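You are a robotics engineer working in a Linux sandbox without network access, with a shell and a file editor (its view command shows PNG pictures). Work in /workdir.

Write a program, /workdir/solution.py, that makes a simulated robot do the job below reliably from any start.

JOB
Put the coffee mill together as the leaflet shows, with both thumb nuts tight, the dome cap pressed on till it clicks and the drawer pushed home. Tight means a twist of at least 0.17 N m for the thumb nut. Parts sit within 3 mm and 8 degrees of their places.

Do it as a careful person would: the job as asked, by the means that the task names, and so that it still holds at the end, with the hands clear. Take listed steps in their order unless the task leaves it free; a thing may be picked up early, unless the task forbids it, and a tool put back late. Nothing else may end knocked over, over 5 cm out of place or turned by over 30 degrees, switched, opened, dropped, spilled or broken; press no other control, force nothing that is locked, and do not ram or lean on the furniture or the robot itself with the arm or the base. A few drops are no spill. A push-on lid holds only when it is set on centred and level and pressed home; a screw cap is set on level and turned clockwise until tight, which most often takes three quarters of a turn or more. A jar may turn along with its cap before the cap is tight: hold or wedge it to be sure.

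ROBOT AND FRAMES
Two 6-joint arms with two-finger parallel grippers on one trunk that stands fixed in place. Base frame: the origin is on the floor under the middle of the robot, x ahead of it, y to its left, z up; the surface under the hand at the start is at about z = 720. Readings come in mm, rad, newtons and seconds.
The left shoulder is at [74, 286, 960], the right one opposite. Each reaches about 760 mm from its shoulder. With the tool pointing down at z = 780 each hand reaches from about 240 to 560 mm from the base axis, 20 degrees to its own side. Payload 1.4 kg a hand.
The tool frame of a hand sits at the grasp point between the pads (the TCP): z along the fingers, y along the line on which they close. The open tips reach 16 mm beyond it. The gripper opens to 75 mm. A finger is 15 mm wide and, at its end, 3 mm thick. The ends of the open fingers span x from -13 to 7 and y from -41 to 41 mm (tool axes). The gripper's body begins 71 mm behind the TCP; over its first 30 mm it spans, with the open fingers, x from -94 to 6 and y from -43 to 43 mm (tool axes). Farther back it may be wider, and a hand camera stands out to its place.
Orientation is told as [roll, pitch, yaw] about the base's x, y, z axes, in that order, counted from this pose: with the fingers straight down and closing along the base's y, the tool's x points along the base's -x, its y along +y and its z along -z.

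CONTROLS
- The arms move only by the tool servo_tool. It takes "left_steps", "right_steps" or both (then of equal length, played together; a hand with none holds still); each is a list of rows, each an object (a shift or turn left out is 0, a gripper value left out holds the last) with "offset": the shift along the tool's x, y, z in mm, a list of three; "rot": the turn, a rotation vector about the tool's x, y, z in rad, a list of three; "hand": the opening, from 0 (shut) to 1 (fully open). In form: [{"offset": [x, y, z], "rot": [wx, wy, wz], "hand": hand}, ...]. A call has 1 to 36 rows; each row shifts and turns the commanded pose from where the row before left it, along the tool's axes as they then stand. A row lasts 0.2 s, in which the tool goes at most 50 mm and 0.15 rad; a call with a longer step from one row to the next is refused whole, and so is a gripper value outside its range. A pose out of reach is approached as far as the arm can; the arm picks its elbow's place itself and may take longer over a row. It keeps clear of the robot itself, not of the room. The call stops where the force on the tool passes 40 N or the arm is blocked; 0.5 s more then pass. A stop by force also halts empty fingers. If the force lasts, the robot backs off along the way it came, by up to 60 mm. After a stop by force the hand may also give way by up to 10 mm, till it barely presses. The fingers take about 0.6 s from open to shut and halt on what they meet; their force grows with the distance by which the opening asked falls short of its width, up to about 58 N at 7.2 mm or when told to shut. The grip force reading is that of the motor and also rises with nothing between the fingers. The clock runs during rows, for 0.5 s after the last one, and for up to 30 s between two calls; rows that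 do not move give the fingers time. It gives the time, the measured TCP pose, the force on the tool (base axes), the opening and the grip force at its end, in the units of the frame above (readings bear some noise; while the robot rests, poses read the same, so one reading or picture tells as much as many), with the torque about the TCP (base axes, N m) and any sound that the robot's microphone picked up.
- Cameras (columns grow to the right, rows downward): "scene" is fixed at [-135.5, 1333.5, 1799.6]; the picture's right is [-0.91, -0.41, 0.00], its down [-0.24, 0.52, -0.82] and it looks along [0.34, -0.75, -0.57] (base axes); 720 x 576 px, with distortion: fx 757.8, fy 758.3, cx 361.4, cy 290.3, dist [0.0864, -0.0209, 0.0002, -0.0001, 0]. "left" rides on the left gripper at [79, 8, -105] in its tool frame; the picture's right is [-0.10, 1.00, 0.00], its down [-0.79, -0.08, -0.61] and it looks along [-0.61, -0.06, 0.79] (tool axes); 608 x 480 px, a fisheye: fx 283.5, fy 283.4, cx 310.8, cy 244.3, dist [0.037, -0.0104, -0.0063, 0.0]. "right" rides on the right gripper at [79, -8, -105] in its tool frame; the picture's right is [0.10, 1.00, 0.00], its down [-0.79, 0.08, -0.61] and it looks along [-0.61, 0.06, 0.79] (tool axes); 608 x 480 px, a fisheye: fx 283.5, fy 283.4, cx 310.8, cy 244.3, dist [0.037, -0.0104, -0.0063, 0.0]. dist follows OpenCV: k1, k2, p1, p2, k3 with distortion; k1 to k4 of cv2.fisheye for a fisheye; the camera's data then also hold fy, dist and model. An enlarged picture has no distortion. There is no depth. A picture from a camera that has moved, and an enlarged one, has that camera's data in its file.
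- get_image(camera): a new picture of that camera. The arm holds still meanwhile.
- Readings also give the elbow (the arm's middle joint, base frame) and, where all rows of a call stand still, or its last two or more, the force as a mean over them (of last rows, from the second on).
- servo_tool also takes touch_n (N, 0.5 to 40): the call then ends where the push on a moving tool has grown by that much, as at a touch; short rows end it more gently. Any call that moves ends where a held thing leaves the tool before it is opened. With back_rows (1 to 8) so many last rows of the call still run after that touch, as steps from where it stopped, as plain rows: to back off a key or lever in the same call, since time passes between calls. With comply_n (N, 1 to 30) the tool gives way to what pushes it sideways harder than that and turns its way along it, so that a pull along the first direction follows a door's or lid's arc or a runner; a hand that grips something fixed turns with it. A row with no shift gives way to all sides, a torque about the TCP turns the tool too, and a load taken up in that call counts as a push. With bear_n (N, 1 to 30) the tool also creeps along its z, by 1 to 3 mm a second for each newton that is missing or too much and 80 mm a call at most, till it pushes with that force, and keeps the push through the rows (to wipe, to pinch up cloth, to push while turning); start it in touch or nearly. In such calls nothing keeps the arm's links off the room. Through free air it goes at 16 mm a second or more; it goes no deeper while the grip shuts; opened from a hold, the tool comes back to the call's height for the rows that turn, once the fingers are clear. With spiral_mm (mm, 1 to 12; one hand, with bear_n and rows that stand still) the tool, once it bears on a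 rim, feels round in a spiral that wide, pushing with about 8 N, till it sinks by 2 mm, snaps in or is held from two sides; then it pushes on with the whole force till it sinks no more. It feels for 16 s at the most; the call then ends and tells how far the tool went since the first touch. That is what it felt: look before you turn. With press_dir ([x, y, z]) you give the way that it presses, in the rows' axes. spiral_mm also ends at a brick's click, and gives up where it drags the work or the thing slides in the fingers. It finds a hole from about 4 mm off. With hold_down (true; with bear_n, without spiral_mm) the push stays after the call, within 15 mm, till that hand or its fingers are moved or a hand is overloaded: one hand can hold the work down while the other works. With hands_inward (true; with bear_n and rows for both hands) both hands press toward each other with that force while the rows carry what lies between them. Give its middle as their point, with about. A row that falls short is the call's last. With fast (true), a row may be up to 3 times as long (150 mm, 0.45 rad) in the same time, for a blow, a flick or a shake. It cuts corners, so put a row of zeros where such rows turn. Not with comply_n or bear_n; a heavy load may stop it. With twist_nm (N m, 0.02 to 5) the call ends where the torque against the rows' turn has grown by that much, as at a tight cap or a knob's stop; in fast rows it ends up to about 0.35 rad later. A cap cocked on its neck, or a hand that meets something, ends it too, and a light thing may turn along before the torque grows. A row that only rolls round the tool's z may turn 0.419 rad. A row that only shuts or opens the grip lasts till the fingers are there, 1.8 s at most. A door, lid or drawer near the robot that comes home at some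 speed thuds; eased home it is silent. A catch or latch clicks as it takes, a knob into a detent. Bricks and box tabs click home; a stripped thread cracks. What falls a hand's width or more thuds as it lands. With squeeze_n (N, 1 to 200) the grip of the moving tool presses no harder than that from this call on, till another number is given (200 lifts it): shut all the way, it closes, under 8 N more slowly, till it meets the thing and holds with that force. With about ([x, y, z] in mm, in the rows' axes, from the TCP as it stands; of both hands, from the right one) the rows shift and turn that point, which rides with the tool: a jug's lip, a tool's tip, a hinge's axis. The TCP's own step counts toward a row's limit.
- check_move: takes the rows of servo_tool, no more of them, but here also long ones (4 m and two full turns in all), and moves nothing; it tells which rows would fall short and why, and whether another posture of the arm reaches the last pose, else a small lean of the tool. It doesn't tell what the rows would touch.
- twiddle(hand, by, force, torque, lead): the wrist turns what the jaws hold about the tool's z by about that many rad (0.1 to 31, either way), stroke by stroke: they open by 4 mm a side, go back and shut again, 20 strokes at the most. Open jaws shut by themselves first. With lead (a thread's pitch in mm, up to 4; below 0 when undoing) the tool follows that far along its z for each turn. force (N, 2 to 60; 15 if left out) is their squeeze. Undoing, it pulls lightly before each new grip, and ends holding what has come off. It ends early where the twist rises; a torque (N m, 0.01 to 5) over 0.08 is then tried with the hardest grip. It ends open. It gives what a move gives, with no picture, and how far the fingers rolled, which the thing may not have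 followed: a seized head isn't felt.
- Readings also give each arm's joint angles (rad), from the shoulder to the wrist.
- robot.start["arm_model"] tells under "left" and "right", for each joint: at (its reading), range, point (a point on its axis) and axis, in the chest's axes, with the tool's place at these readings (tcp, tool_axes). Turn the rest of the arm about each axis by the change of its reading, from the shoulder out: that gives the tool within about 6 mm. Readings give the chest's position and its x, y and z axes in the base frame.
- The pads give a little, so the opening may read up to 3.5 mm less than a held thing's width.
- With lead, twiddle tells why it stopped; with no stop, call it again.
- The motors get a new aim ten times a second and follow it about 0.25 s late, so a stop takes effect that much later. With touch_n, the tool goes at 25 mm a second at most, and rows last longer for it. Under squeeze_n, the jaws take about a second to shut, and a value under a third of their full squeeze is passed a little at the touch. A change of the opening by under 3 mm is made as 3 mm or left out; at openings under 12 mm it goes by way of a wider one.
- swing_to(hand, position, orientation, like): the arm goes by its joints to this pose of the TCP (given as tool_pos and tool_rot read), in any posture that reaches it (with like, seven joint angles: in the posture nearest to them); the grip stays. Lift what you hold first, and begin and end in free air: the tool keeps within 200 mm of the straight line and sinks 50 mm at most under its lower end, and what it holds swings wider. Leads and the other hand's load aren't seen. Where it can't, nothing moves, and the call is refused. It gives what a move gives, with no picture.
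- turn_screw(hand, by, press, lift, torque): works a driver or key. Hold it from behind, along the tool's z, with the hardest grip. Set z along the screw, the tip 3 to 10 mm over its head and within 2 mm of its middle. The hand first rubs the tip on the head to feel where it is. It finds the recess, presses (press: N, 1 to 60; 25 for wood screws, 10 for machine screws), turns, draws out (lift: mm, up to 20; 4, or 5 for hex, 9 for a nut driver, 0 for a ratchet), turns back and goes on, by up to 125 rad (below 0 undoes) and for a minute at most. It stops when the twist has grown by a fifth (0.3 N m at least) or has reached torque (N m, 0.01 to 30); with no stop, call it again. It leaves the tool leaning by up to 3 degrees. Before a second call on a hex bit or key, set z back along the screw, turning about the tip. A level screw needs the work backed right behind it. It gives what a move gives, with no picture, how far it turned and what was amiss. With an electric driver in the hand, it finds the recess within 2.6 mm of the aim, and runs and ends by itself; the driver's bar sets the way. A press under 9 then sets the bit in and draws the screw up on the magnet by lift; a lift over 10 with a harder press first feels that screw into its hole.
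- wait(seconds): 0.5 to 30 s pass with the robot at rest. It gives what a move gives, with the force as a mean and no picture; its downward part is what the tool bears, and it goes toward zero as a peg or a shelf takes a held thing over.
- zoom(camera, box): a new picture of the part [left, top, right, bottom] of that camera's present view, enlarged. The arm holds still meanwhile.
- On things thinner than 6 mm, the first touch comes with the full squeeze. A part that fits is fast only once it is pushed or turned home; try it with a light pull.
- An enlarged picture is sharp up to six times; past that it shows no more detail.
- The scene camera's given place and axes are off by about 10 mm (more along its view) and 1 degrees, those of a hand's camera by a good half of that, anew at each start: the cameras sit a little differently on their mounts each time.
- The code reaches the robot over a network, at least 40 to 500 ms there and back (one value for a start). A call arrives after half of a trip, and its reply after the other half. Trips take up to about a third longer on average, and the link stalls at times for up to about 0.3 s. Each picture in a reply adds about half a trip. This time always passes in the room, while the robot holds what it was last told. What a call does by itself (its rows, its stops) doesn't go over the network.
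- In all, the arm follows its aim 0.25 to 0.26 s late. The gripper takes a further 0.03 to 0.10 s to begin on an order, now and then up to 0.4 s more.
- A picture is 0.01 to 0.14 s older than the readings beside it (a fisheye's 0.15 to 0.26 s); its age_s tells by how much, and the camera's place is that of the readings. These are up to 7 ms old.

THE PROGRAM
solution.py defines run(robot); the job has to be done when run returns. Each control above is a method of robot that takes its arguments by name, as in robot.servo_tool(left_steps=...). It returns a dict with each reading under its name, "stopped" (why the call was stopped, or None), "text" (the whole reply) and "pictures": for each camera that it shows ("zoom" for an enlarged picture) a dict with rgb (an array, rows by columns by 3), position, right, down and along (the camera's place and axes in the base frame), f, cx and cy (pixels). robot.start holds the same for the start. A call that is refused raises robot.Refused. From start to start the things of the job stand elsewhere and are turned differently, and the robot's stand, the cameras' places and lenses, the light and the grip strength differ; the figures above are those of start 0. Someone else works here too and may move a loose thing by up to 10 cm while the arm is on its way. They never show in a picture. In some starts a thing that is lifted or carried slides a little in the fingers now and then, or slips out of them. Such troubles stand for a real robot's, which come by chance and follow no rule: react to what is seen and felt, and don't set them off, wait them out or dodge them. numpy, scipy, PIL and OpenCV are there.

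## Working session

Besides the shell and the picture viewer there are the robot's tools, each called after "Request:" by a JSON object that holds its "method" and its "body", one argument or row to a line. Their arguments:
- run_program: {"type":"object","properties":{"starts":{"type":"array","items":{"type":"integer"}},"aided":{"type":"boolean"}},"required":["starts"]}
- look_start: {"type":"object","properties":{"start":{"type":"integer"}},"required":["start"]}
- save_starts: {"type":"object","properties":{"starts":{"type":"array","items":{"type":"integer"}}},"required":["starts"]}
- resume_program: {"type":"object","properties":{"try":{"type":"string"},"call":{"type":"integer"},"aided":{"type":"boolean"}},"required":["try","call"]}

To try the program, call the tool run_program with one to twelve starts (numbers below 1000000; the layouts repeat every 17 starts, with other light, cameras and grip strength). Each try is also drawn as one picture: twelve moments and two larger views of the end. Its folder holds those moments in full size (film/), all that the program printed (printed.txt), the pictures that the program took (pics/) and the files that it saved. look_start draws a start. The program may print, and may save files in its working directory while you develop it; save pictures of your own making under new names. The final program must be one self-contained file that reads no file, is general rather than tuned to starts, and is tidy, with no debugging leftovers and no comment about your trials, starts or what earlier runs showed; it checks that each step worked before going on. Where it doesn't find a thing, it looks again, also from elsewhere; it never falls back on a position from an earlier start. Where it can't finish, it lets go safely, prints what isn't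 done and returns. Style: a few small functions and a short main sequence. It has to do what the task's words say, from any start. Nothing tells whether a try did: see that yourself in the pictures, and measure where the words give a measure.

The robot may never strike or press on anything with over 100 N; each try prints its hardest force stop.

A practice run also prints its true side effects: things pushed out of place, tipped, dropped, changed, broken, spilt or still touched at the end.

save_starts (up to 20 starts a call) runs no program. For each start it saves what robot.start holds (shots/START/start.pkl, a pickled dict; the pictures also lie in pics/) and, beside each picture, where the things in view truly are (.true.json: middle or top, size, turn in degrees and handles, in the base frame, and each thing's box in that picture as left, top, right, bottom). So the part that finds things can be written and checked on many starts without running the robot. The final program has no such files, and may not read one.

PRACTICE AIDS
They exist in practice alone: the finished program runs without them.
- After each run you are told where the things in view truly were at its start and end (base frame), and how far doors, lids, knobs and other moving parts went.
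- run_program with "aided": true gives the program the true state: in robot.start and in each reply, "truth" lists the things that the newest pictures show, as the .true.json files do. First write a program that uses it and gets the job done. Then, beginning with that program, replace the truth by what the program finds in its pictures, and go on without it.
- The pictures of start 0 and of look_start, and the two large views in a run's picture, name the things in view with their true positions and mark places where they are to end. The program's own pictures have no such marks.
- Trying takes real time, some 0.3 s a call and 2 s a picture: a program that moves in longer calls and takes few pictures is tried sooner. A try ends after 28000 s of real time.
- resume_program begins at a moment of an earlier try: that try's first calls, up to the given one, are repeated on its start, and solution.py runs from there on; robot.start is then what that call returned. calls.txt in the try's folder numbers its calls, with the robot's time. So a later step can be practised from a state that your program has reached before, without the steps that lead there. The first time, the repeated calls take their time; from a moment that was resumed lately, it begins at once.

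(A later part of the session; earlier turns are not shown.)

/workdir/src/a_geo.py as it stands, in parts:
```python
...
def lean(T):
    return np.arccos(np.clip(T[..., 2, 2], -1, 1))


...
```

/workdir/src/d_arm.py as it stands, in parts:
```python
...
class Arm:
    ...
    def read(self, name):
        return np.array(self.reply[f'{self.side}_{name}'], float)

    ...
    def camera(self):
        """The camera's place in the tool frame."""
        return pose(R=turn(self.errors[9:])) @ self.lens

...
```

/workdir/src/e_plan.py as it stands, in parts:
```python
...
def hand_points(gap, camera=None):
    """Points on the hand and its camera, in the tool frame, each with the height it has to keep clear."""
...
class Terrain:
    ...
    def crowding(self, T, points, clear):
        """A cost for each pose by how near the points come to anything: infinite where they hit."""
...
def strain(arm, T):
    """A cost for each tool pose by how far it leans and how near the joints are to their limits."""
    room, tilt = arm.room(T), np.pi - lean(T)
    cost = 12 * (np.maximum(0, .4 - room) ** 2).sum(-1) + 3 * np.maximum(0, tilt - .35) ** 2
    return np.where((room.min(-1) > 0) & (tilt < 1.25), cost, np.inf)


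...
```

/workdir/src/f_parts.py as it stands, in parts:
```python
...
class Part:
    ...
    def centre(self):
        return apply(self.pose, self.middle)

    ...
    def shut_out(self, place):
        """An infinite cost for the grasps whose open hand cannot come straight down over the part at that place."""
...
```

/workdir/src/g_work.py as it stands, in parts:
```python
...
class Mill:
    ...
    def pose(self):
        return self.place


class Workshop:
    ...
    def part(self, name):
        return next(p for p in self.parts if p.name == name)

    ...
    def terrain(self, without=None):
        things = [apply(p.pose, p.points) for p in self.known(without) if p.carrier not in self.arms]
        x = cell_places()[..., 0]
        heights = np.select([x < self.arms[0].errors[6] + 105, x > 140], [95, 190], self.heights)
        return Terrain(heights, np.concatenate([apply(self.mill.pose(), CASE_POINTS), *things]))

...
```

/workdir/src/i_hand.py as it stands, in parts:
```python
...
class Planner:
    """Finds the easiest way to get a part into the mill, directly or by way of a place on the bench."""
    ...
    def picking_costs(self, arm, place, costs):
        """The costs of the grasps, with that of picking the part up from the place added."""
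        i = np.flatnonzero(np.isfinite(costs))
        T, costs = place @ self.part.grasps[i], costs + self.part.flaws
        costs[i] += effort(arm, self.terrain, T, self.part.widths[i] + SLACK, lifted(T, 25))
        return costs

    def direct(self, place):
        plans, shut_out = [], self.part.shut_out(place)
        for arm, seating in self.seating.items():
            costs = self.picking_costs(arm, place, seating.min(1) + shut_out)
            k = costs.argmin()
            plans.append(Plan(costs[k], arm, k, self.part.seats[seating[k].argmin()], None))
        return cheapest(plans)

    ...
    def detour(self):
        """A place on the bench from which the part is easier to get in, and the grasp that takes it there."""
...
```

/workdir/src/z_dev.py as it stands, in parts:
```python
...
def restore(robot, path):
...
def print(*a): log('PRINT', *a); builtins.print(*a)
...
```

```bash
cd /workdir; for s in 2 5; do cut -c1-230 runs/030_start$s/log.txt | grep -v "^   #"; done
```

```text
left 4 [  80.6    4.3 -101.7] [ 0.  -0.3  0.6 -1.2  1.   2. ] [-478.7  264.5  157.8] [-0.  -0.5 -0.1]
pulse 15 5 at [-6.7 43.2 19. ] F [-3.4  1.3  4.8] dq [-0.0, 0.03, 0.014, 0.03, 0.005, -0.002] lag 27.19 0.07 
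pulse 20 7 at [-7.  41.8 19.5] F [ 3.1 -1.2  3.7] dq [0.003, 0.029, 0.019, 0.024, 0.004, -0.003] lag 27.8 0.07 
pulse 25 9 at [-6.5 43.5 19.4] F [-2.3  1.   4.2] dq [-0.003, 0.03, 0.015, 0.028, 0.01, -0.0] lag 27.54 0.07 
pulse 30 11 at [-3.3 41.1 20.8] F [-1.4  0.5 -0.2] dq [0.0, 0.0, 0.0, 0.0, 0.0, 0.0] lag 0.0 0.0 stopped in row 15 (left hand): the arm was blocked (hand on something outside); the commanded pose is now the measured one
one 5.0 at [-6.8 44.7 18.8] F [-4.8  1.6  5. ] dq [-0.002, 0.042, 0.024, 0.044, 0.004, 0.002] lag 40.58 0.11 
one 10.0 at [-7.6 45.2 17.6] F [ 0.2  0.4 12.2] dq [-0.001, 0.072, 0.043, 0.096, 0.002, 0.001] lag 73.48 0.21 
one 12.5 at [-8.  45.6 17.1] F [ 0.2 -1.4 14.5] dq [-0.003, 0.087, 0.052, 0.121, 0.007, 0.002] lag 89.58 0.26 
one 15.0 at [-9.  46.3 15.9] F [-4.   1.5 15.8] dq [-0.004, 0.102, 0.061, 0.143, 0.01, 0.003] lag 104.54 0.31 
one 17.5 at [-9.5 46.4 15.4] F [-1.2  1.  19.1] dq [-0.002, 0.115, 0.077, 0.16, 0.005, 0.002] lag 120.24 0.35 
one 20.0 at [-10.5  46.4  14.7] F [-2.2  0.5 20.4] dq [-0.001, 0.13, 0.086, 0.185, 0.006, 0.003] lag 135.32 0.4 
one 22.5 at [-0.7 41.7 22.7] F [ 2.7 -0.9  0. ] dq [0.0, 0.0, 0.0, 0.0, 0.0, 0.0] lag 0.0 0.0 stopped in row 1 (left hand): the arm was blocked (hand on something outside); the commanded pose is now the measured one
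long 5.0 at [-6.4 44.1 18.8] F [-2.5  1.4  6.9] dq [-0.001, 0.042, 0.023, 0.049, 0.002, 0.0] lag 40.96 0.11 
long 10.0 at [-7.8 43.8 17.8] F [-1.4  0.7  9.7] dq [0.001, 0.071, 0.045, 0.094, 0.003, 0.001] lag 73.84 0.21 
long 11.25 at [-7.9 44.6 17.5] F [ 0.   0.  12.7] dq [-0.0, 0.08, 0.048, 0.109, 0.005, 0.002] lag 81.87 0.24 
long 12.5 at [-8.2 44.4 16.9] F [-0.5  1.5 14.1] dq [0.0, 0.086, 0.055, 0.119, 0.004, -0.002] lag 89.66 0.26 
long 13.75 at [-8.7 44.5 16.5] F [-0.9  1.2 14.6] dq [0.001, 0.092, 0.062, 0.127, 0.004, -0.002] lag 97.39 0.28 
long 15.0 at [-9.1 45.5 16.1] F [-1.5 -0.3 16.7] dq [-0.001, 0.103, 0.059, 0.147, 0.005, -0.001] lag 104.85 0.31 
long 16.25 at [-9.7 44.9 15.7] F [-2.   2.  16.6] dq [0.001, 0.109, 0.066, 0.156, 0.003, -0.002] lag 112.6 0.33 
long 17.5 at [-9.9 44.9 15.4] F [-0.6  1.6 19.5] dq [0.001, 0.116, 0.073, 0.167, 0.005, -0.002] lag 120.44 0.36 
long 18.75 at [-11.6  45.6  13.7] F [ 0.4  0.2 19.9] dq [0.001, 0.126, 0.068, 0.186, 0.006, -0.002] lag 126.06 0.38 
long 20.0 at [-1.5 41.4 22.4] F [0.9 0.4 0. ] dq [0.0, 0.0, 0.0, 0.0, 0.0, 0.0] lag 0.0 0.0 stopped in row 8 (left hand): the arm was blocked (hand on something outside); the commanded pose is now the measured one
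END wall 160.61 calls 55 pics 7 t 91.3 cpu 3.52
left 4 [  82.2    6.  -108.6] [-0.   0.6  0.2 -1.8  1.7  2. ] [-532.9  364.2  160.9] [-0.1 -0.4 -0. ]
pulse 15 5 at [-6.9 43.2 19. ] F [ 6.5 -4.4  4.8] dq [0.001, 0.027, 0.025, 0.022, 0.004, -0.001] lag 30.69 0.07 
pulse 20 7 at [-6.8 44.5 18. ] F [-6.6  4.8  1.4] dq [-0.001, 0.034, 0.006, 0.037, 0.005, -0.002] lag 29.54 0.08 
pulse 25 9 at [-4.9 41.9 20.2] F [-3.6  1.5 -0.8] dq [0.0, 0.0, 0.0, 0.0, 0.0, 0.0] lag 0.0 0.0 stopped in row 12 (left hand): the arm was blocked (hand on something outside); the commanded pose is now the measured one
one 5.0 at [-6.4 45.3 18. ] F [-1.8  0.1  7. ] dq [-0.002, 0.049, 0.013, 0.059, 0.005, 0.001] lag 45.77 0.12 
one 10.0 at [-7.7 44.8 16.9] F [ 4.6 -2.3 10.9] dq [0.001, 0.086, 0.034, 0.11, 0.002, -0.001] lag 84.32 0.23 
one 12.5 at [-9.2 44.7 15.1] F [ 0.2  0.2 14.1] dq [0.002, 0.096, 0.06, 0.119, 0.002, 0.0] lag 101.76 0.27 
one 15.0 at [-9.4 45.2 14.7] F [ 2.7 -0.1 17. ] dq [0.001, 0.118, 0.061, 0.151, 0.005, -0.001] lag 120.41 0.33 
one 17.5 at [-1.7 39.9 22.3] F [ 2.1 -0.9 -0.7] dq [0.0, 0.0, 0.0, 0.0, 0.0, 0.0] lag 0.0 0.0 stopped in row 1 (left hand): the arm was blocked (hand on something outside); the commanded pose is now the measured one
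long 5.0 at [-6.6 45.  17.7] F [0.4 0.4 5.4] dq [-0.001, 0.05, 0.012, 0.06, 0.003, -0.001] lag 45.51 0.12 
long 10.0 at [-7.3 45.1 16.3] F [-0.3  0.2 11.6] dq [-0.001, 0.08, 0.045, 0.101, 0.005, 0.001] lag 83.94 0.23 
long 11.25 at [-7.5 45.2 15.8] F [-2.1  0.9 11.9] dq [-0.0, 0.08, 0.069, 0.098, 0.005, 0.001] lag 93.25 0.25 
long 12.5 at [-8.5 45.  15.3] F [-1.1  1.6 14.4] dq [0.001, 0.102, 0.047, 0.132, 0.004, 0.001] lag 102.11 0.28 
long 13.75 at [-8.7 45.8 14.6] F [-1.4  1.7 14.7] dq [-0.0, 0.104, 0.066, 0.131, 0.005, 0.001] lag 110.93 0.3 
long 15.0 at [-0.3 40.2 22.9] F [ 0.9 -1.   0.3] dq [0.0, 0.0, 0.0, 0.0, 0.0, 0.0] lag 0.0 0.0 stopped in row 8 (left hand): the arm was blocked (hand on something outside); the commanded pose is now the measured one
END wall 122.29 calls 48 pics 7 t 83.5 cpu 3.44
```

```bash
cd /workdir
sed -n '622,660p' runs/028_start5/calls.txt | awk '{printf "%s:%.1f:%s ", $1, $2-p, substr($4,1,2); p=$2}'; echo; sed -n '/CHECKPOINT 5nut/,$p' runs/028_start5/log.txt | grep -E "^[0-9]+ \[|#|stroke" | sed -n '14,40p' | cut -c1-150; sed -n '/CHECKPOINT 3spindle/,/CHECKPOINT 4hopper/p' runs/028_start14/log.txt | cut -c1-130 | head -70
```

```text
622:1072.0:se 623:0.3:ge 624:1.0:zo 625:1.4:se 626:1.0:se 627:1.0:se 628:4.8:se 629:4.6:se 630:1.1:se 631:1.1:se 632:4.8:se 633:4.6:se 634:1.0:se 635:1.0:se 636:5.8:se 637:1.4:se 638:1.4:se 639:1.0:sw 640:5.3:se 641:1.0:se 642:0.4:ge 643:1.0:zo 644:1.8:se 645:1.0:se 646:1.1:se 647:4.8:se 648:4.6:se 649:1.0:se 650:4.9:se 651:5.0:se 652:1.0:se 653:1.2:se 654:4.8:se 655:4.6:se 656:0.3:ge 657:5.3:se 658:3.6:se 659:1.4:se 660:0.3:ge 
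11 [-16.1   1.3  -5.7] gap 22.5 off [ 35.1  29.  -10.4  -1.1  -3.3   8.4] M 0.04 F [-6.8  6.6  0.9] grip 17.2
|nut 0 0.84|nut 96 0.39stroke left tilt 59.99 -65.0 50.0
0 [ 0.1  0.3 -1.4] gap 22.5 off [ 0.2  0.8 -2.9  0.8  0.   0.1] M 0.02 F [-2.2  1.4  3.8] grip 15.3
1 [18.   3.1  6.1] gap 20.9 off [29.9 -6.   3.7 -5.9 -7.1  3.3] M 0.08 F [-9.   0.8  1.3] grip 0.1
2 [15.7  3.1 10. ] gap 20.3 off [ 23.6 -14.9   2.6  -6.3  -6.6   1.4] M 0.1 F [-9.3  0.   1.6] grip 0.0
3 [-0.5 -1.  -2.3] gap 23.6 off [ 0.3  1.  -6.   1.2 -0.3  0.7] M 0.07 F [-8.   1.2  1.2] grip 24.0
4 [15.5  3.  -1.3] gap 21.8 off [  5.9 -18.4  -7.   -7.7  -0.4   0.8] M 0.13 F [-7.5  0.7  1.9] grip 10.8
5 [ 4.7 -4.  -3.2] gap 22.7 off [ 0.7 -2.3 -6.5 -1.1  0.3  0.8] M 0.06 F [-8.1  2.1  0.5] grip 18.1
   #715 left servo_tool F[-10.4   1.    1.4] M[0.02, -0.05, 0.08] gap 21.6 :: stopped in row 18 (left hand): the held thing left the tool; the command
6 [-0.5  0.9 -0.8] gap 21.6 off [-2.8 10.9 -2.4  1.2  2.1  2. ] M 0.08 F [-10.4   1.    1.4] grip 0.5
   #724 left servo_tool F[0.7 0.4 0.2] M[0.0, -0.03, 0.04] gap 19.6 :: stopped in row 17 (left hand): the held thing left the tool; the commanded pose
7 [-0.5 -0.8 -0.7] gap 19.6 off [ -6.4  10.5 -13.4   2.2   2.   16.3] M 0.04 F [0.7 0.4 0.2] grip 0.0
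   #734 left servo_tool F[ 0.5  0.1 -0.2] M[0.02, -0.02, -0.01] gap 18.7 :: stopped in row 18 (left hand): the held thing left the tool; the commanded
8 [-0.2  0.2 -0.1] gap 18.7 off [-2.5 13.  -6.1  1.7  1.8  2.1] M -0.01 F [ 0.5  0.1 -0.2] grip 1.3
   #743 left servo_tool F[ 0.6 -0.1 -0.3] M[0.02, -0.09, 0.02] gap 20.9 :: stopped in row 18 (left hand): the held thing left the tool; the commanded 
9 [ 0.4 -0.3 -0.3] gap 20.9 off [ -2.    9.3 -10.5   1.4   1.8   1.3] M 0.02 F [ 0.6 -0.1 -0.3] grip 2.5
   #752 left servo_tool F[ 1.3 -0.1 -1. ] M[0.0, -0.05, -0.02] gap 19.1 :: stopped in row 18 (left hand): the held thing left the tool; the commanded 
10 [-0.   0.5 -1.9] gap 19.1 off [-2.  12.8 -6.9  1.3  2.4  2. ] M -0.02 F [ 1.3 -0.1 -1. ] grip 1.2
   #762 left servo_tool F[-0.2  1.3 -0.6] M[-0.01, -0.01, -0.05] gap 21.1 :: stopped in row 18 (left hand): the held thing left the tool; the commande
11 [-0.6  0.3 -1.6] gap 21.1 off [-1.4  9.6 -8.7  1.9  1.   1.4] M -0.05 F [-0.2  1.3 -0.6] grip 4.4
   #771 left servo_tool F[ 1.5 -0.4 -1.3] M[0.02, -0.05, -0.05] gap 19.1 :: stopped in row 18 (left hand): the held thing left the tool; the commanded
12 [0.3 0.  1.3] gap 19.1 off [-1.5 12.5 -6.7  1.2  1.9  1.8] M -0.05 F [ 1.5 -0.4 -1.3] grip 1.1
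   #780 left servo_tool F[-0.6  1.  -0.9] M[-0.01, -0.04, 0.0] gap 18.5 :: stopped in row 18 (left hand): the held thing left the tool; the commanded 
13 [-0.4  0.7 -1.4] gap 18.5 off [-2.3 12.6 -6.6  1.5  2.4  2.1] M 0.0 F [-0.6  1.  -0.9] grip 1.1
   #791 left servo_tool F[ 0.5  1.1 -1.2] M[-0.02, -0.03, -0.01] gap 18.7 :: stopped in row 18 (left hand): the held thing left the tool; the commande
14 [-1.3 -0.  -1.2] gap 18.7 off [-1.7 12.9 -4.8  1.4  2.3  2. ] M -0.01 F [ 0.5  1.1 -1.2] grip 0.5
   #802 left servo_tool F[-1.3  0.1  0.3] M[-0.02, 0.0, -0.02] gap 20.3 :: stopped in row 8 (left hand): the held thing left the tool; the commanded p
CHECKPOINT 3spindle 234 pics 80 t 430.6 cpu 79.56
PLAN hopper left cost 4.28 G [-3.3  5.7 57.2] tilt 41.99 w 22 place None
 d67 hopper 0.88 at [-71.1 161.9 -74.8] lean 0 yaw -0 moved [-0.6 -2.7  0.3 -0.8 -0.2  0. ]
 d68 hopper 0.88 at [-71.6 162.5 -74.7] lean 0 yaw -0 moved [-0.6  0.6  0.   0.2  0.   0.1]
   off [ 1.3 -1.3 -0.5 -0.3 -0.1 -0.3]
   gap 21.4
 d69 hopper 0.81 at [-72.  161.9 -52.5] lean 0 yaw -0 moved [ 0.4 -0.1 -0.2  0.  -0.1  0.1]
CHECKPOINT hopper_held 247 pics 83 t 455.6 cpu 80.87
 d70 mill 0.90 [ 0.6 -2.1  2.   0.5 -0.8  0.6]
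 d71 hopper 0.85 at [ -0.5   4.5 103.5] lean 1 yaw -1 moved [ 0.  -0.  -0.1  0.1 -0.1 -0. ]
   sink [-1.2 -1.1 86.  -0.   0.   0. ] [ 4.9 -1.  -2.3]
   sink [-1.5 -1.1 82.   0.   0.2  0. ] [-5.2  2.4 -4.5]
   sink [-0.6 -1.3 78.9  0.  -0.2  0.2] [12.1 -3.7 -1.2]
   sink [-1.1  1.  72.   0.1  0.1  0.2] [ 6.2 -2.6 -1.1]
   sink [-2.4 -0.3 63.8  0.1  0.1  0.1] [-2.2  1.2 -4.7]
   sink [ 0.3 -0.8 60.2 -0.1 -0.4  0.2] [ 2.3 -1.3 -4.4]
   sink [-0.1  0.7 56.8  0.  -0.3  0. ] [-2.3  1.7 -3.4]
 d72 mill 0.42 [ 2.4  0.3  0.9 -0.3 -0.9  0.1]
PRINT Trying again: the case is not where it was.
   slid 0.83 [ 0.  -0.1  0.1 -0.1 -0.   0. ]
   set down [  6.6   0.5  -6.7 -11.5 -16.3 -16.8] [ 3.  -1.  -1.2 -0.1 -0.4 -0. ]
 d73 hopper 0.86 at [-34.4 249.9 -76.9] lean 0 yaw 5 moved [-0.3  0.5 -0.   0.1 -0.2 -0. ]
 d74 mill 0.82 [ 1.  -1.3  0.3 -0.2  0.2 -0.1]
PLAN hopper left cost 4.64 G [-6.4  1.7 57.2] tilt 41.99 w 22 place None
 d75 hopper 0.90 at [-35.6 251.7 -72.2] lean 1 yaw 6 moved [ 1.3  2.2  0.5  0.2 -0.3  0.4]
 d76 hopper 0.91 at [-36.6 250.2 -73.1] lean 0 yaw 6 moved [-0.9 -1.6 -0.9  0.1  0.2 -0.1]
   off [ 1.4  2.1  2.3 -0.  -0.3  0.4]
 d77 hopper 0.91 at [-36.5 249.5 -72.6] lean 0 yaw 6 moved [ 0.  -0.7  0.5  0.  -0.  -0.1]
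   off [-0.   1.8 -0.5 -0.   0.   0.4]
   gap 21.0
 d78 hopper 0.89 at [-38.9 250.8 -51.4] lean 0 yaw 6 moved [ 0.7  1.3  0.  -0.4 -0.5  0.2]
CHECKPOINT hopper_held 298 pics 93 t 537.3 cpu 84.28
 d79 mill 0.85 [ 4.7 -2.4  1.9 -0.4 -0.1  0.3]
 d80 hopper 0.91 at [-3.2 -1.2 95.9] lean 0 yaw -1 moved [ 0.1 -0.   0.   0.  -0.2  0.1]
   sink [-0.5  1.1 89.   0.2 -0.2  0.3] [ 4.1 -2.1 -2.7]
   sink [-0.   0.5 85.9 -0.  -0.3  0.1] [ 2.2 -1.3 -3.3]
   sink [-1.1 -0.1 85.3 -0.1  0.   0. ] [-0.5  1.1 -3.2]
   sink [-0.1 -0.5 83.4 -0.2 -0.2 -0. ] [-0.1 -0.9 -3.1]
   stuck [-0.1 -0.5 83.4 -0.2 -0.2 -0. ]
   felt [-9.6  2.7 71.5  1.1  2.4 -0.5] [ 6.5 -3.7 -1.9] bias [ 3.5 -1.5  2.9]
   sink [ 4.5 -3.9 68.3 -1.  -1.3  0.3] [-1.5  0.5 -3.9]
   sink [ 0.8 -1.2 66.3 -0.2 -0.6  0. ] [-8.   5.1 -5.3]
   sink [ 0.7 -0.6 64.3 -0.1 -0.5  0.2] [-1.   0.1 -1.6]
   sink [ 0.6 -0.3 63.1 -0.2 -0.2  0. ] [ 0.8 -1.2 -2.4]
 d81 mill 0.66 [ 4.1  0.3  2.6 -0.  -0.2 -0.2]
 d82 hopper 0.91 at [ 1.7 -2.2 59.9] lean 1 yaw 1 moved [ 0.3  0.3 -3.8  0.4 -0.3  0.1]
   stuck [ 1.7 -2.2 58.7 -0.2 -0.5  0.7]
   felt [-9.   5.5 48.2  1.3  2.4 -0.2] [ 0.8  0.7 -3.6] bias [ 3.4 -1.7  2.9]
 d83 mill 0.89 [ 2.8  1.5  1.8 -0.5 -0.4  0.9]
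   line up [-4.   2.3 -4.8  1.7  2.6 -1.4]
 d84 mill 0.45 [ 3.5  0.1  2.1 -0.5 -0.4  0.5]
PRINT Trying again: the case is not where it was.
   slid 0.93 [ 0.1 -0.1  0.2 -0.  -0.  -0.1]
   set down [  7.9   3.3  -2.7  -9.3 -12.5 -12.9] [ 9.3 -1.2 -0.5 -0.  -1.4  0. ]
 d85 hopper 0.89 at [-29.3 246.  -71.9] lean 0 yaw 13 moved [-0.2 -0.3  0.7  0.3 -0.4  0.1]
 d86 mill 0.81 [ 0.9 -0.7  0.4 -0.3 -0.1 -0.2]
PLAN hopper left cost 3.87 G [-6.6  0.  57.2] tilt 41.99 w 22 place None
 d87 hopper 0.89 at [-30.8 249.3 -71.3] lean 1 yaw 15 moved [ 0.9  2.   0.5  0.1 -0.   0.4]
 d88 hopper 0.90 at [-32.4 247.  -72.5] lean 1 yaw 15 moved [-1.6 -2.2 -1.2  0.1  0.3 -0.3]
   off [ 1.8  1.3  1.9 -0.  -0.6  0.3]
 d89 hopper 0.90 at [-32.8 246.8 -72.8] lean 0 yaw 15 moved [-0.4 -0.3 -0.3 -0.   0.   0.1]
   off [ 0.2  0.6  0.3  0.  -0.1  0.2]
   gap 21.4
 d90 hopper 0.86 at [-34.5 247.1 -48.8] lean 1 yaw 15 moved [ 0.2  0.4 -0.3 -0.2 -0.1 -0.1]
CHECKPOINT hopper_held 361 pics 106 t 645.0 cpu 88.36
 d91 mill 0.85 [ 3.1 -1.4  3.3  0.4 -0.3  0.3]
 d92 hopper 0.89 at [-2.9 -0.5 90.8] lean 0 yaw -1 moved [ 0.1 -0.1  0.1  0.  -0.2 -0. ]
   sink [-0.5 -0.8 90.6 -0.2  0.  -0.3] [ 0.8 -0.3 -3.3]
   sink [-1.7 -0.8 84.5  0.1  0.3  0.1] [ 9.2 -5.3 -1.1]
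   sink [-1.  -0.7 79.2  0.1  0.2  0.1] [ 2.2 -1.8 -2.6]
```

```bash
cd /workdir && grep -v "^|" runs/028_start8/log.txt | sed 's/|.*//' | cut -c1-130 | grep -E "bush|PRINT" | head; cat > /tmp/a.py <<'E'
exec(open('/workdir/tools/lib.py').read())
shop=restore(None,'runs/028_start8/cp_found.pkl')
b=shop.part('bush'); print(b.pose, b.centre())
P=Planner(shop,b)
so=b.shut_out(b.pose); print('grasps',len(b.grasps),'not shut',np.isfinite(so).sum())
for arm in shop.arms:
    c=P.picking_costs(arm,b.pose,so); print(arm.side,np.isfinite(c).sum(),np.isfinite(P.seating[arm].min(1)).sum(),np.sort(c)[:5])
    i=np.flatnonzero(np.isfinite(so)); T=b.pose@b.grasps[i]
    print('  strain ok',np.isfinite(strain(arm,T)).sum(),'crowd ok',np.isfinite(P.terrain.crowding(T,*hand_points(28,arm.camera()))).sum())
print(P.direct(b.pose)[:1],P.detour()[:1])
E
python /tmp/a.py; grep -E "spot.*bush" runs/028_start8/log.txt | tail -3 | cut -c1-100
```

```text
 d7 spot [-164.  -38.] r 14 -> bush ERR 2 lean 90 true 90 cpu 29.16
PRINT Trying again: the bush is not where it was.
 d40 spot [-160.  -39.] r 12 -> bush ERR 2 lean 90 true 90 cpu 98.86
PRINT Trying again: the bush is not where it was.
 d43 spot [-160.6  -38.6] r 11 -> bush ERR 2 lean 90 true 90 cpu 121.87
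PRINT Trying again: the bush is not where it was.
 d46 spot [-160.2  -39. ] r 11 -> bush ERR 2 lean 90 true 90 cpu 143.31
PRINT Trying again: the bush is not where it was.
 d49 spot [-161.  -39.] r 11 -> bush ERR 2 lean 90 true 90 cpu 166.87
PRINT Trying again: the bush is not where it was.
[[   0.07    0.      1.   -166.4 ]
 [   1.      0.05   -0.07  -39.31]
 [  -0.05    1.      0.    -78.53]
 [   0.      0.      0.      1.  ]] [-161.41  -39.67  -78.52]
grasps 4968 not shut 758
right 2 864 [1.66 1.73  inf  inf  inf]
  strain ok 147 crowd ok 20
left 1 408 [3.56  inf  inf  inf  inf]
  strain ok 42 crowd ok 23
(np.float64(inf),) (inf,)
 d46 spot [-160.2  -39. ] r 11 -> bush ERR 2 lean 90 true 90 cpu 143.31
 d49 spot [-161.  -39.] r 11 -> bush ERR 2 lean 90 true 90 cpu 166.87
 d52 spot [-160.1  -38.1] r 11 -> bush ERR 2 lean 90 true 90 cpu 189.92
```

```bash
cd /workdir && sed -n '/CHECKPOINT 2burr/,/CHECKPOINT spindle_held/p' runs/028_start0/log.txt | sed 's/^|.*//' | grep . | cut -c1-130 | head -30; cat > /tmp/a.py <<'E'
exec(open('/workdir/tools/lib.py').read())
shop=restore(None,'runs/028_start0/cp_2burr.pkl')
b=shop.part('spindle'); print(b.pose, b.centre(), shop.part('crank').pose)
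P=Planner(shop,b)
so=b.shut_out(b.pose); print('grasps',len(b.grasps),'not shut',np.isfinite(so).sum())
for arm in shop.arms:
    c=P.picking_costs(arm,b.pose,so); print(arm.side,np.isfinite(c).sum(),np.isfinite(P.seating[arm].min(1)).sum(),np.sort(c)[:5])
    i=np.flatnonzero(np.isfinite(so)); T=b.pose@b.grasps[i]
    print('  strain ok',np.isfinite(strain(arm,T)).sum(),'crowd ok',np.isfinite(P.terrain.crowding(T,*hand_points(22,arm.camera()))).sum())
    print('  part tilts',np.unique(np.round(180-lean(b.grasps[np.isfinite(c)])*57.3)))
print(P.direct(b.pose)[:1],P.detour()[:1])
E
python /tmp/a.py; for s in 0; do grep -B12 -E "drawer does not go|nut is not where|crank is not where" runs/028_start$s/log.txt | sed 's/^|.*PRINT/PRINT/' | cut -c1-150; done
```

```text
CHECKPOINT 2burr 242 pics 76 t 372.0 cpu 71.76
PRINT Trying again: the spindle is not where it was.
 d62 scan right [-271.2 -207.5  123.2] t 392.8 cpu 86.9
 d63 spot [-187.7 -193. ] r 21 -> spindle ERR 7 lean 92 true 88 cpu 89.21
PRINT Trying again: the spindle is not where it was.
 d64 scan right [-273.2 -209.   124. ] t 411.3 cpu 103.39
 d65 spot [-188.  -193.1] r 21 -> crank ERR 3 lean 1 true 0 cpu 106.29
 d66 spot [-260. -193.] r 12 -> spindle ERR 2 lean 87 true 88 cpu 108.77
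PLAN spindle left cost 7.79 G [ 0.  13.2 49.1] tilt 71.99 w 9.8 place None
 d67 spindle 0.87 at [-189.2 -197.1  -62.5] lean 86 yaw -73 moved [-2.5 -0.9  4.9 -6.9  1.1  0.1]
 d68 spindle 0.80 at [-187.2 -194.8  -62.9] lean 87 yaw -74 moved [ 2.   2.3 -0.3  1.  -0.4  0.3]
   off [-0.9 -3.7  3.  -1.5  0.1 -0.3]
 d69 spindle 0.78 at [-187.4 -194.6  -63.1] lean 86 yaw -75 moved [-0.1  0.2 -0.2  1.   0.2 -0. ]
   off [ 0.2 -3.1  2.7 -1.5 -0.3 -0.1]
 d70 spindle 0.78 at [-187.4 -194.7  -63.2] lean 86 yaw -76 moved [-0.  -0.2 -0.1  0.7  0.  -0.2]
   off [ 0.2 -2.9  2.8 -2.2 -0.3  0.1]
   gap 9.0
 d71 spindle 0.80 at [-189.  -172.2  -62.8] lean 85 yaw -80 moved [ 0.1 -4.3  1.3 -0.7  0.4 -0.5]
CHECKPOINT spindle_held 271 pics 86 t 445.8 cpu 111.04
[[  -0.05   -0.13   -0.99 -183.03]
 [  -0.98   -0.18    0.07 -194.42]
 [  -0.19    0.97   -0.12  -70.52]
 [   0.      0.      0.      1.  ]] [-227.62 -191.29  -75.72] [[   0.23    0.97   -0.01 -228.64]
 [  -0.97    0.23    0.01 -189.2 ]
 [   0.01    0.01    1.    -85.08]
 [   0.      0.      0.      1.  ]]
grasps 5740 not shut 791
right 1 1880 [3.37  inf  inf  inf  inf]
  strain ok 187 crowd ok 2
  part tilts [96.]
left 0 1408 [inf inf inf inf inf]
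  strain ok 359 crowd ok 2
  part tilts []
(np.float64(inf),) (inf,)
 d19 drawer 0.73 at [-168.    -4.3  -40.9] lean 5 yaw 1 moved [-1.4 -0.1 -5.3 -0.2  2.8  0.2]
 d20 mill 0.85 [-0.4  1.4  3.3 -0.5 -0.4 -0.6]
   line up [-2.4 -4.7  5.4 -0.7 -0.5  0.4]
 d21 mill 0.84 [-0.4  1.1  3.3 -0.5 -0.2 -0.4]
   line up [ 0.5  0.9  0.5 -0.1 -0.2 -0.3]
   slide -104 0 [-102.9   -7.5    4.8    0.1    2.4    6.3] [-4.8  5.1 -0.1]
   slide -96 1 [-96.   -8.2   4.9   0.    2.4   6.3] [-2.3  0.3  2. ]
   slide -90 0 [-88.6  -6.8   4.2  -0.    2.2   6.4] [-6.   6.6 -0.1]
   slide -90 2 [-88.7  -9.4   4.8   0.4   2.5   6.5] [-6.5  5.6  1.8]
   slide -82 2 [-88.   -6.    4.7   0.4   3.    3.8] [-2.2 -0.4  3.4]
   slide -74 2 [-88.2   0.    2.1   0.1   4.3  -0.3] [-14.1   5.2   7.4]
 d22 mill 0.81 [ 2.4  2.8  3.1 -0.5 -0.6  0. ]
PRINT Trying again: the drawer does not go in.
--
   sink [-0.6 -0.3  9.7 -0.1 -0.1  0. ] [-6.7 -4.4 -4. ]
   sink [-1.  -0.3  6.2 -0.2  0.2  0.1] [-1.2  0.3 -4. ]
   sink [ 0.3  0.5  2.6  0.1  0.1 -0.2] [ 1.3  2.2 -2.5]
   sink [-0.2  0.8 -0.1 -0.  -0.  -0.1] [-7.3 -3.7 -3.6]
 d95 mill 0.79 [ 1.7 -0.1  2.  -0.1 -0.7 -0.2]
 d96 hopper 0.83 at [-0.2  0.   0.4] lean 1 yaw 180 moved [ 0.7 -0.9 -0.   0.1  0.2 -0.1]
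  miss [-0.2  0.  -0.8  0.3  0.1 -0.3]
CHECKPOINT hopper_in 380 pics 111 t 605.9 cpu 117.86
CHECKPOINT 4hopper 380 pics 111 t 605.9 cpu 117.88
PLAN nut right cost 1.51 G [-0.  -4.8 19.1] tilt 29.99 w 25 place None
|nut 5 0.21|nut 80 0.05|nut 164 -0.03|collar 6 -0.03|collar 90 0.11|cap 0 -0.01|cap 88 -0.05|cap 173 0.02
 d97 nut 0.18 at [ -18.9 -224.   -64.8] lean 9 yaw -1 moved [ 0.5 14.8 12.6 -5.7 -7.1  0.4]
PRINT Trying again: the nut is not where it was.
--
 d322 mill 0.72 [ 2.6 -6.3 -1.6  0.1 -0.6  4.3]
   line up [ 1.  -5.4 -3.8  0.2 -1.1 -0. ]
   sink [ 1.4 -4.5 16.7  0.2 -1.  -0.1] [-3.3 -1.5  1.4]
   sink [ 3.2 -3.  20.8  0.3 -1.5 -0.2] [-2.5 -1.4  2.2]
   stuck [ 3.2 -3.  20.8  0.3 -1.5 -0.2]
   felt [-8.6 -6.6  6.6 -1.7  2.4 -2.7] [ 0.5  1.3 -0.9] bias [1.2 7.  0. ]
   sink [-7.3 -4.9  3.2 -0.6  1.4 -0.6] [-8.2 -4.9  0.8]
   sink [-6.4 -2.9  1.  -0.3  1.1  0.2] [ 2.6 -1.5  1.3]
   #1711 right servo_tool F[-1.4 -0.6  0. ] M[0.02, 0.07, 0.0] gap 29.4 :: heard: thud
 d323 mill 0.71 [ 6.  -5.9 -0.8  0.2 -0.5  4.3]
 d324 crank 0.25 at [-7.3 -6.9 61.4] lean 4 yaw -73 moved [ 2.4 -1.6  1.   1.6 -1.2 -2. ]
 d325 crank 0.31 at [ 6.1 -4.8 66.3] lean 9 yaw -68 moved [15.6  1.5  6.1 -4.3  9.   2.5]
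PRINT Trying again: the crank is not where it was.
```

```bash
cd /workdir && wc -l src/*.py && cat tools/mk.sh
```

```text
  123 src/a_geo.py
   96 src/b_shapes.py
   55 src/base.py
  151 src/c_vision.py
  205 src/d_arm.py
  116 src/e_plan.py
  191 src/f_parts.py
  111 src/g_work.py
  157 src/h_find.py
  173 src/i_hand.py
  254 src/j_steps.py
  116 src/k_job.py
  140 src/v0.py
   80 src/z_dev.py
 1968 total
#!/bin/bash
# dev build: all modules + dev hooks + given extra files
cd /workdir; cat src/[a-y]_*.py src/z_dev.py "$@" > solution.py; python -c "import ast;ast.parse(open('solution.py').read())"
```

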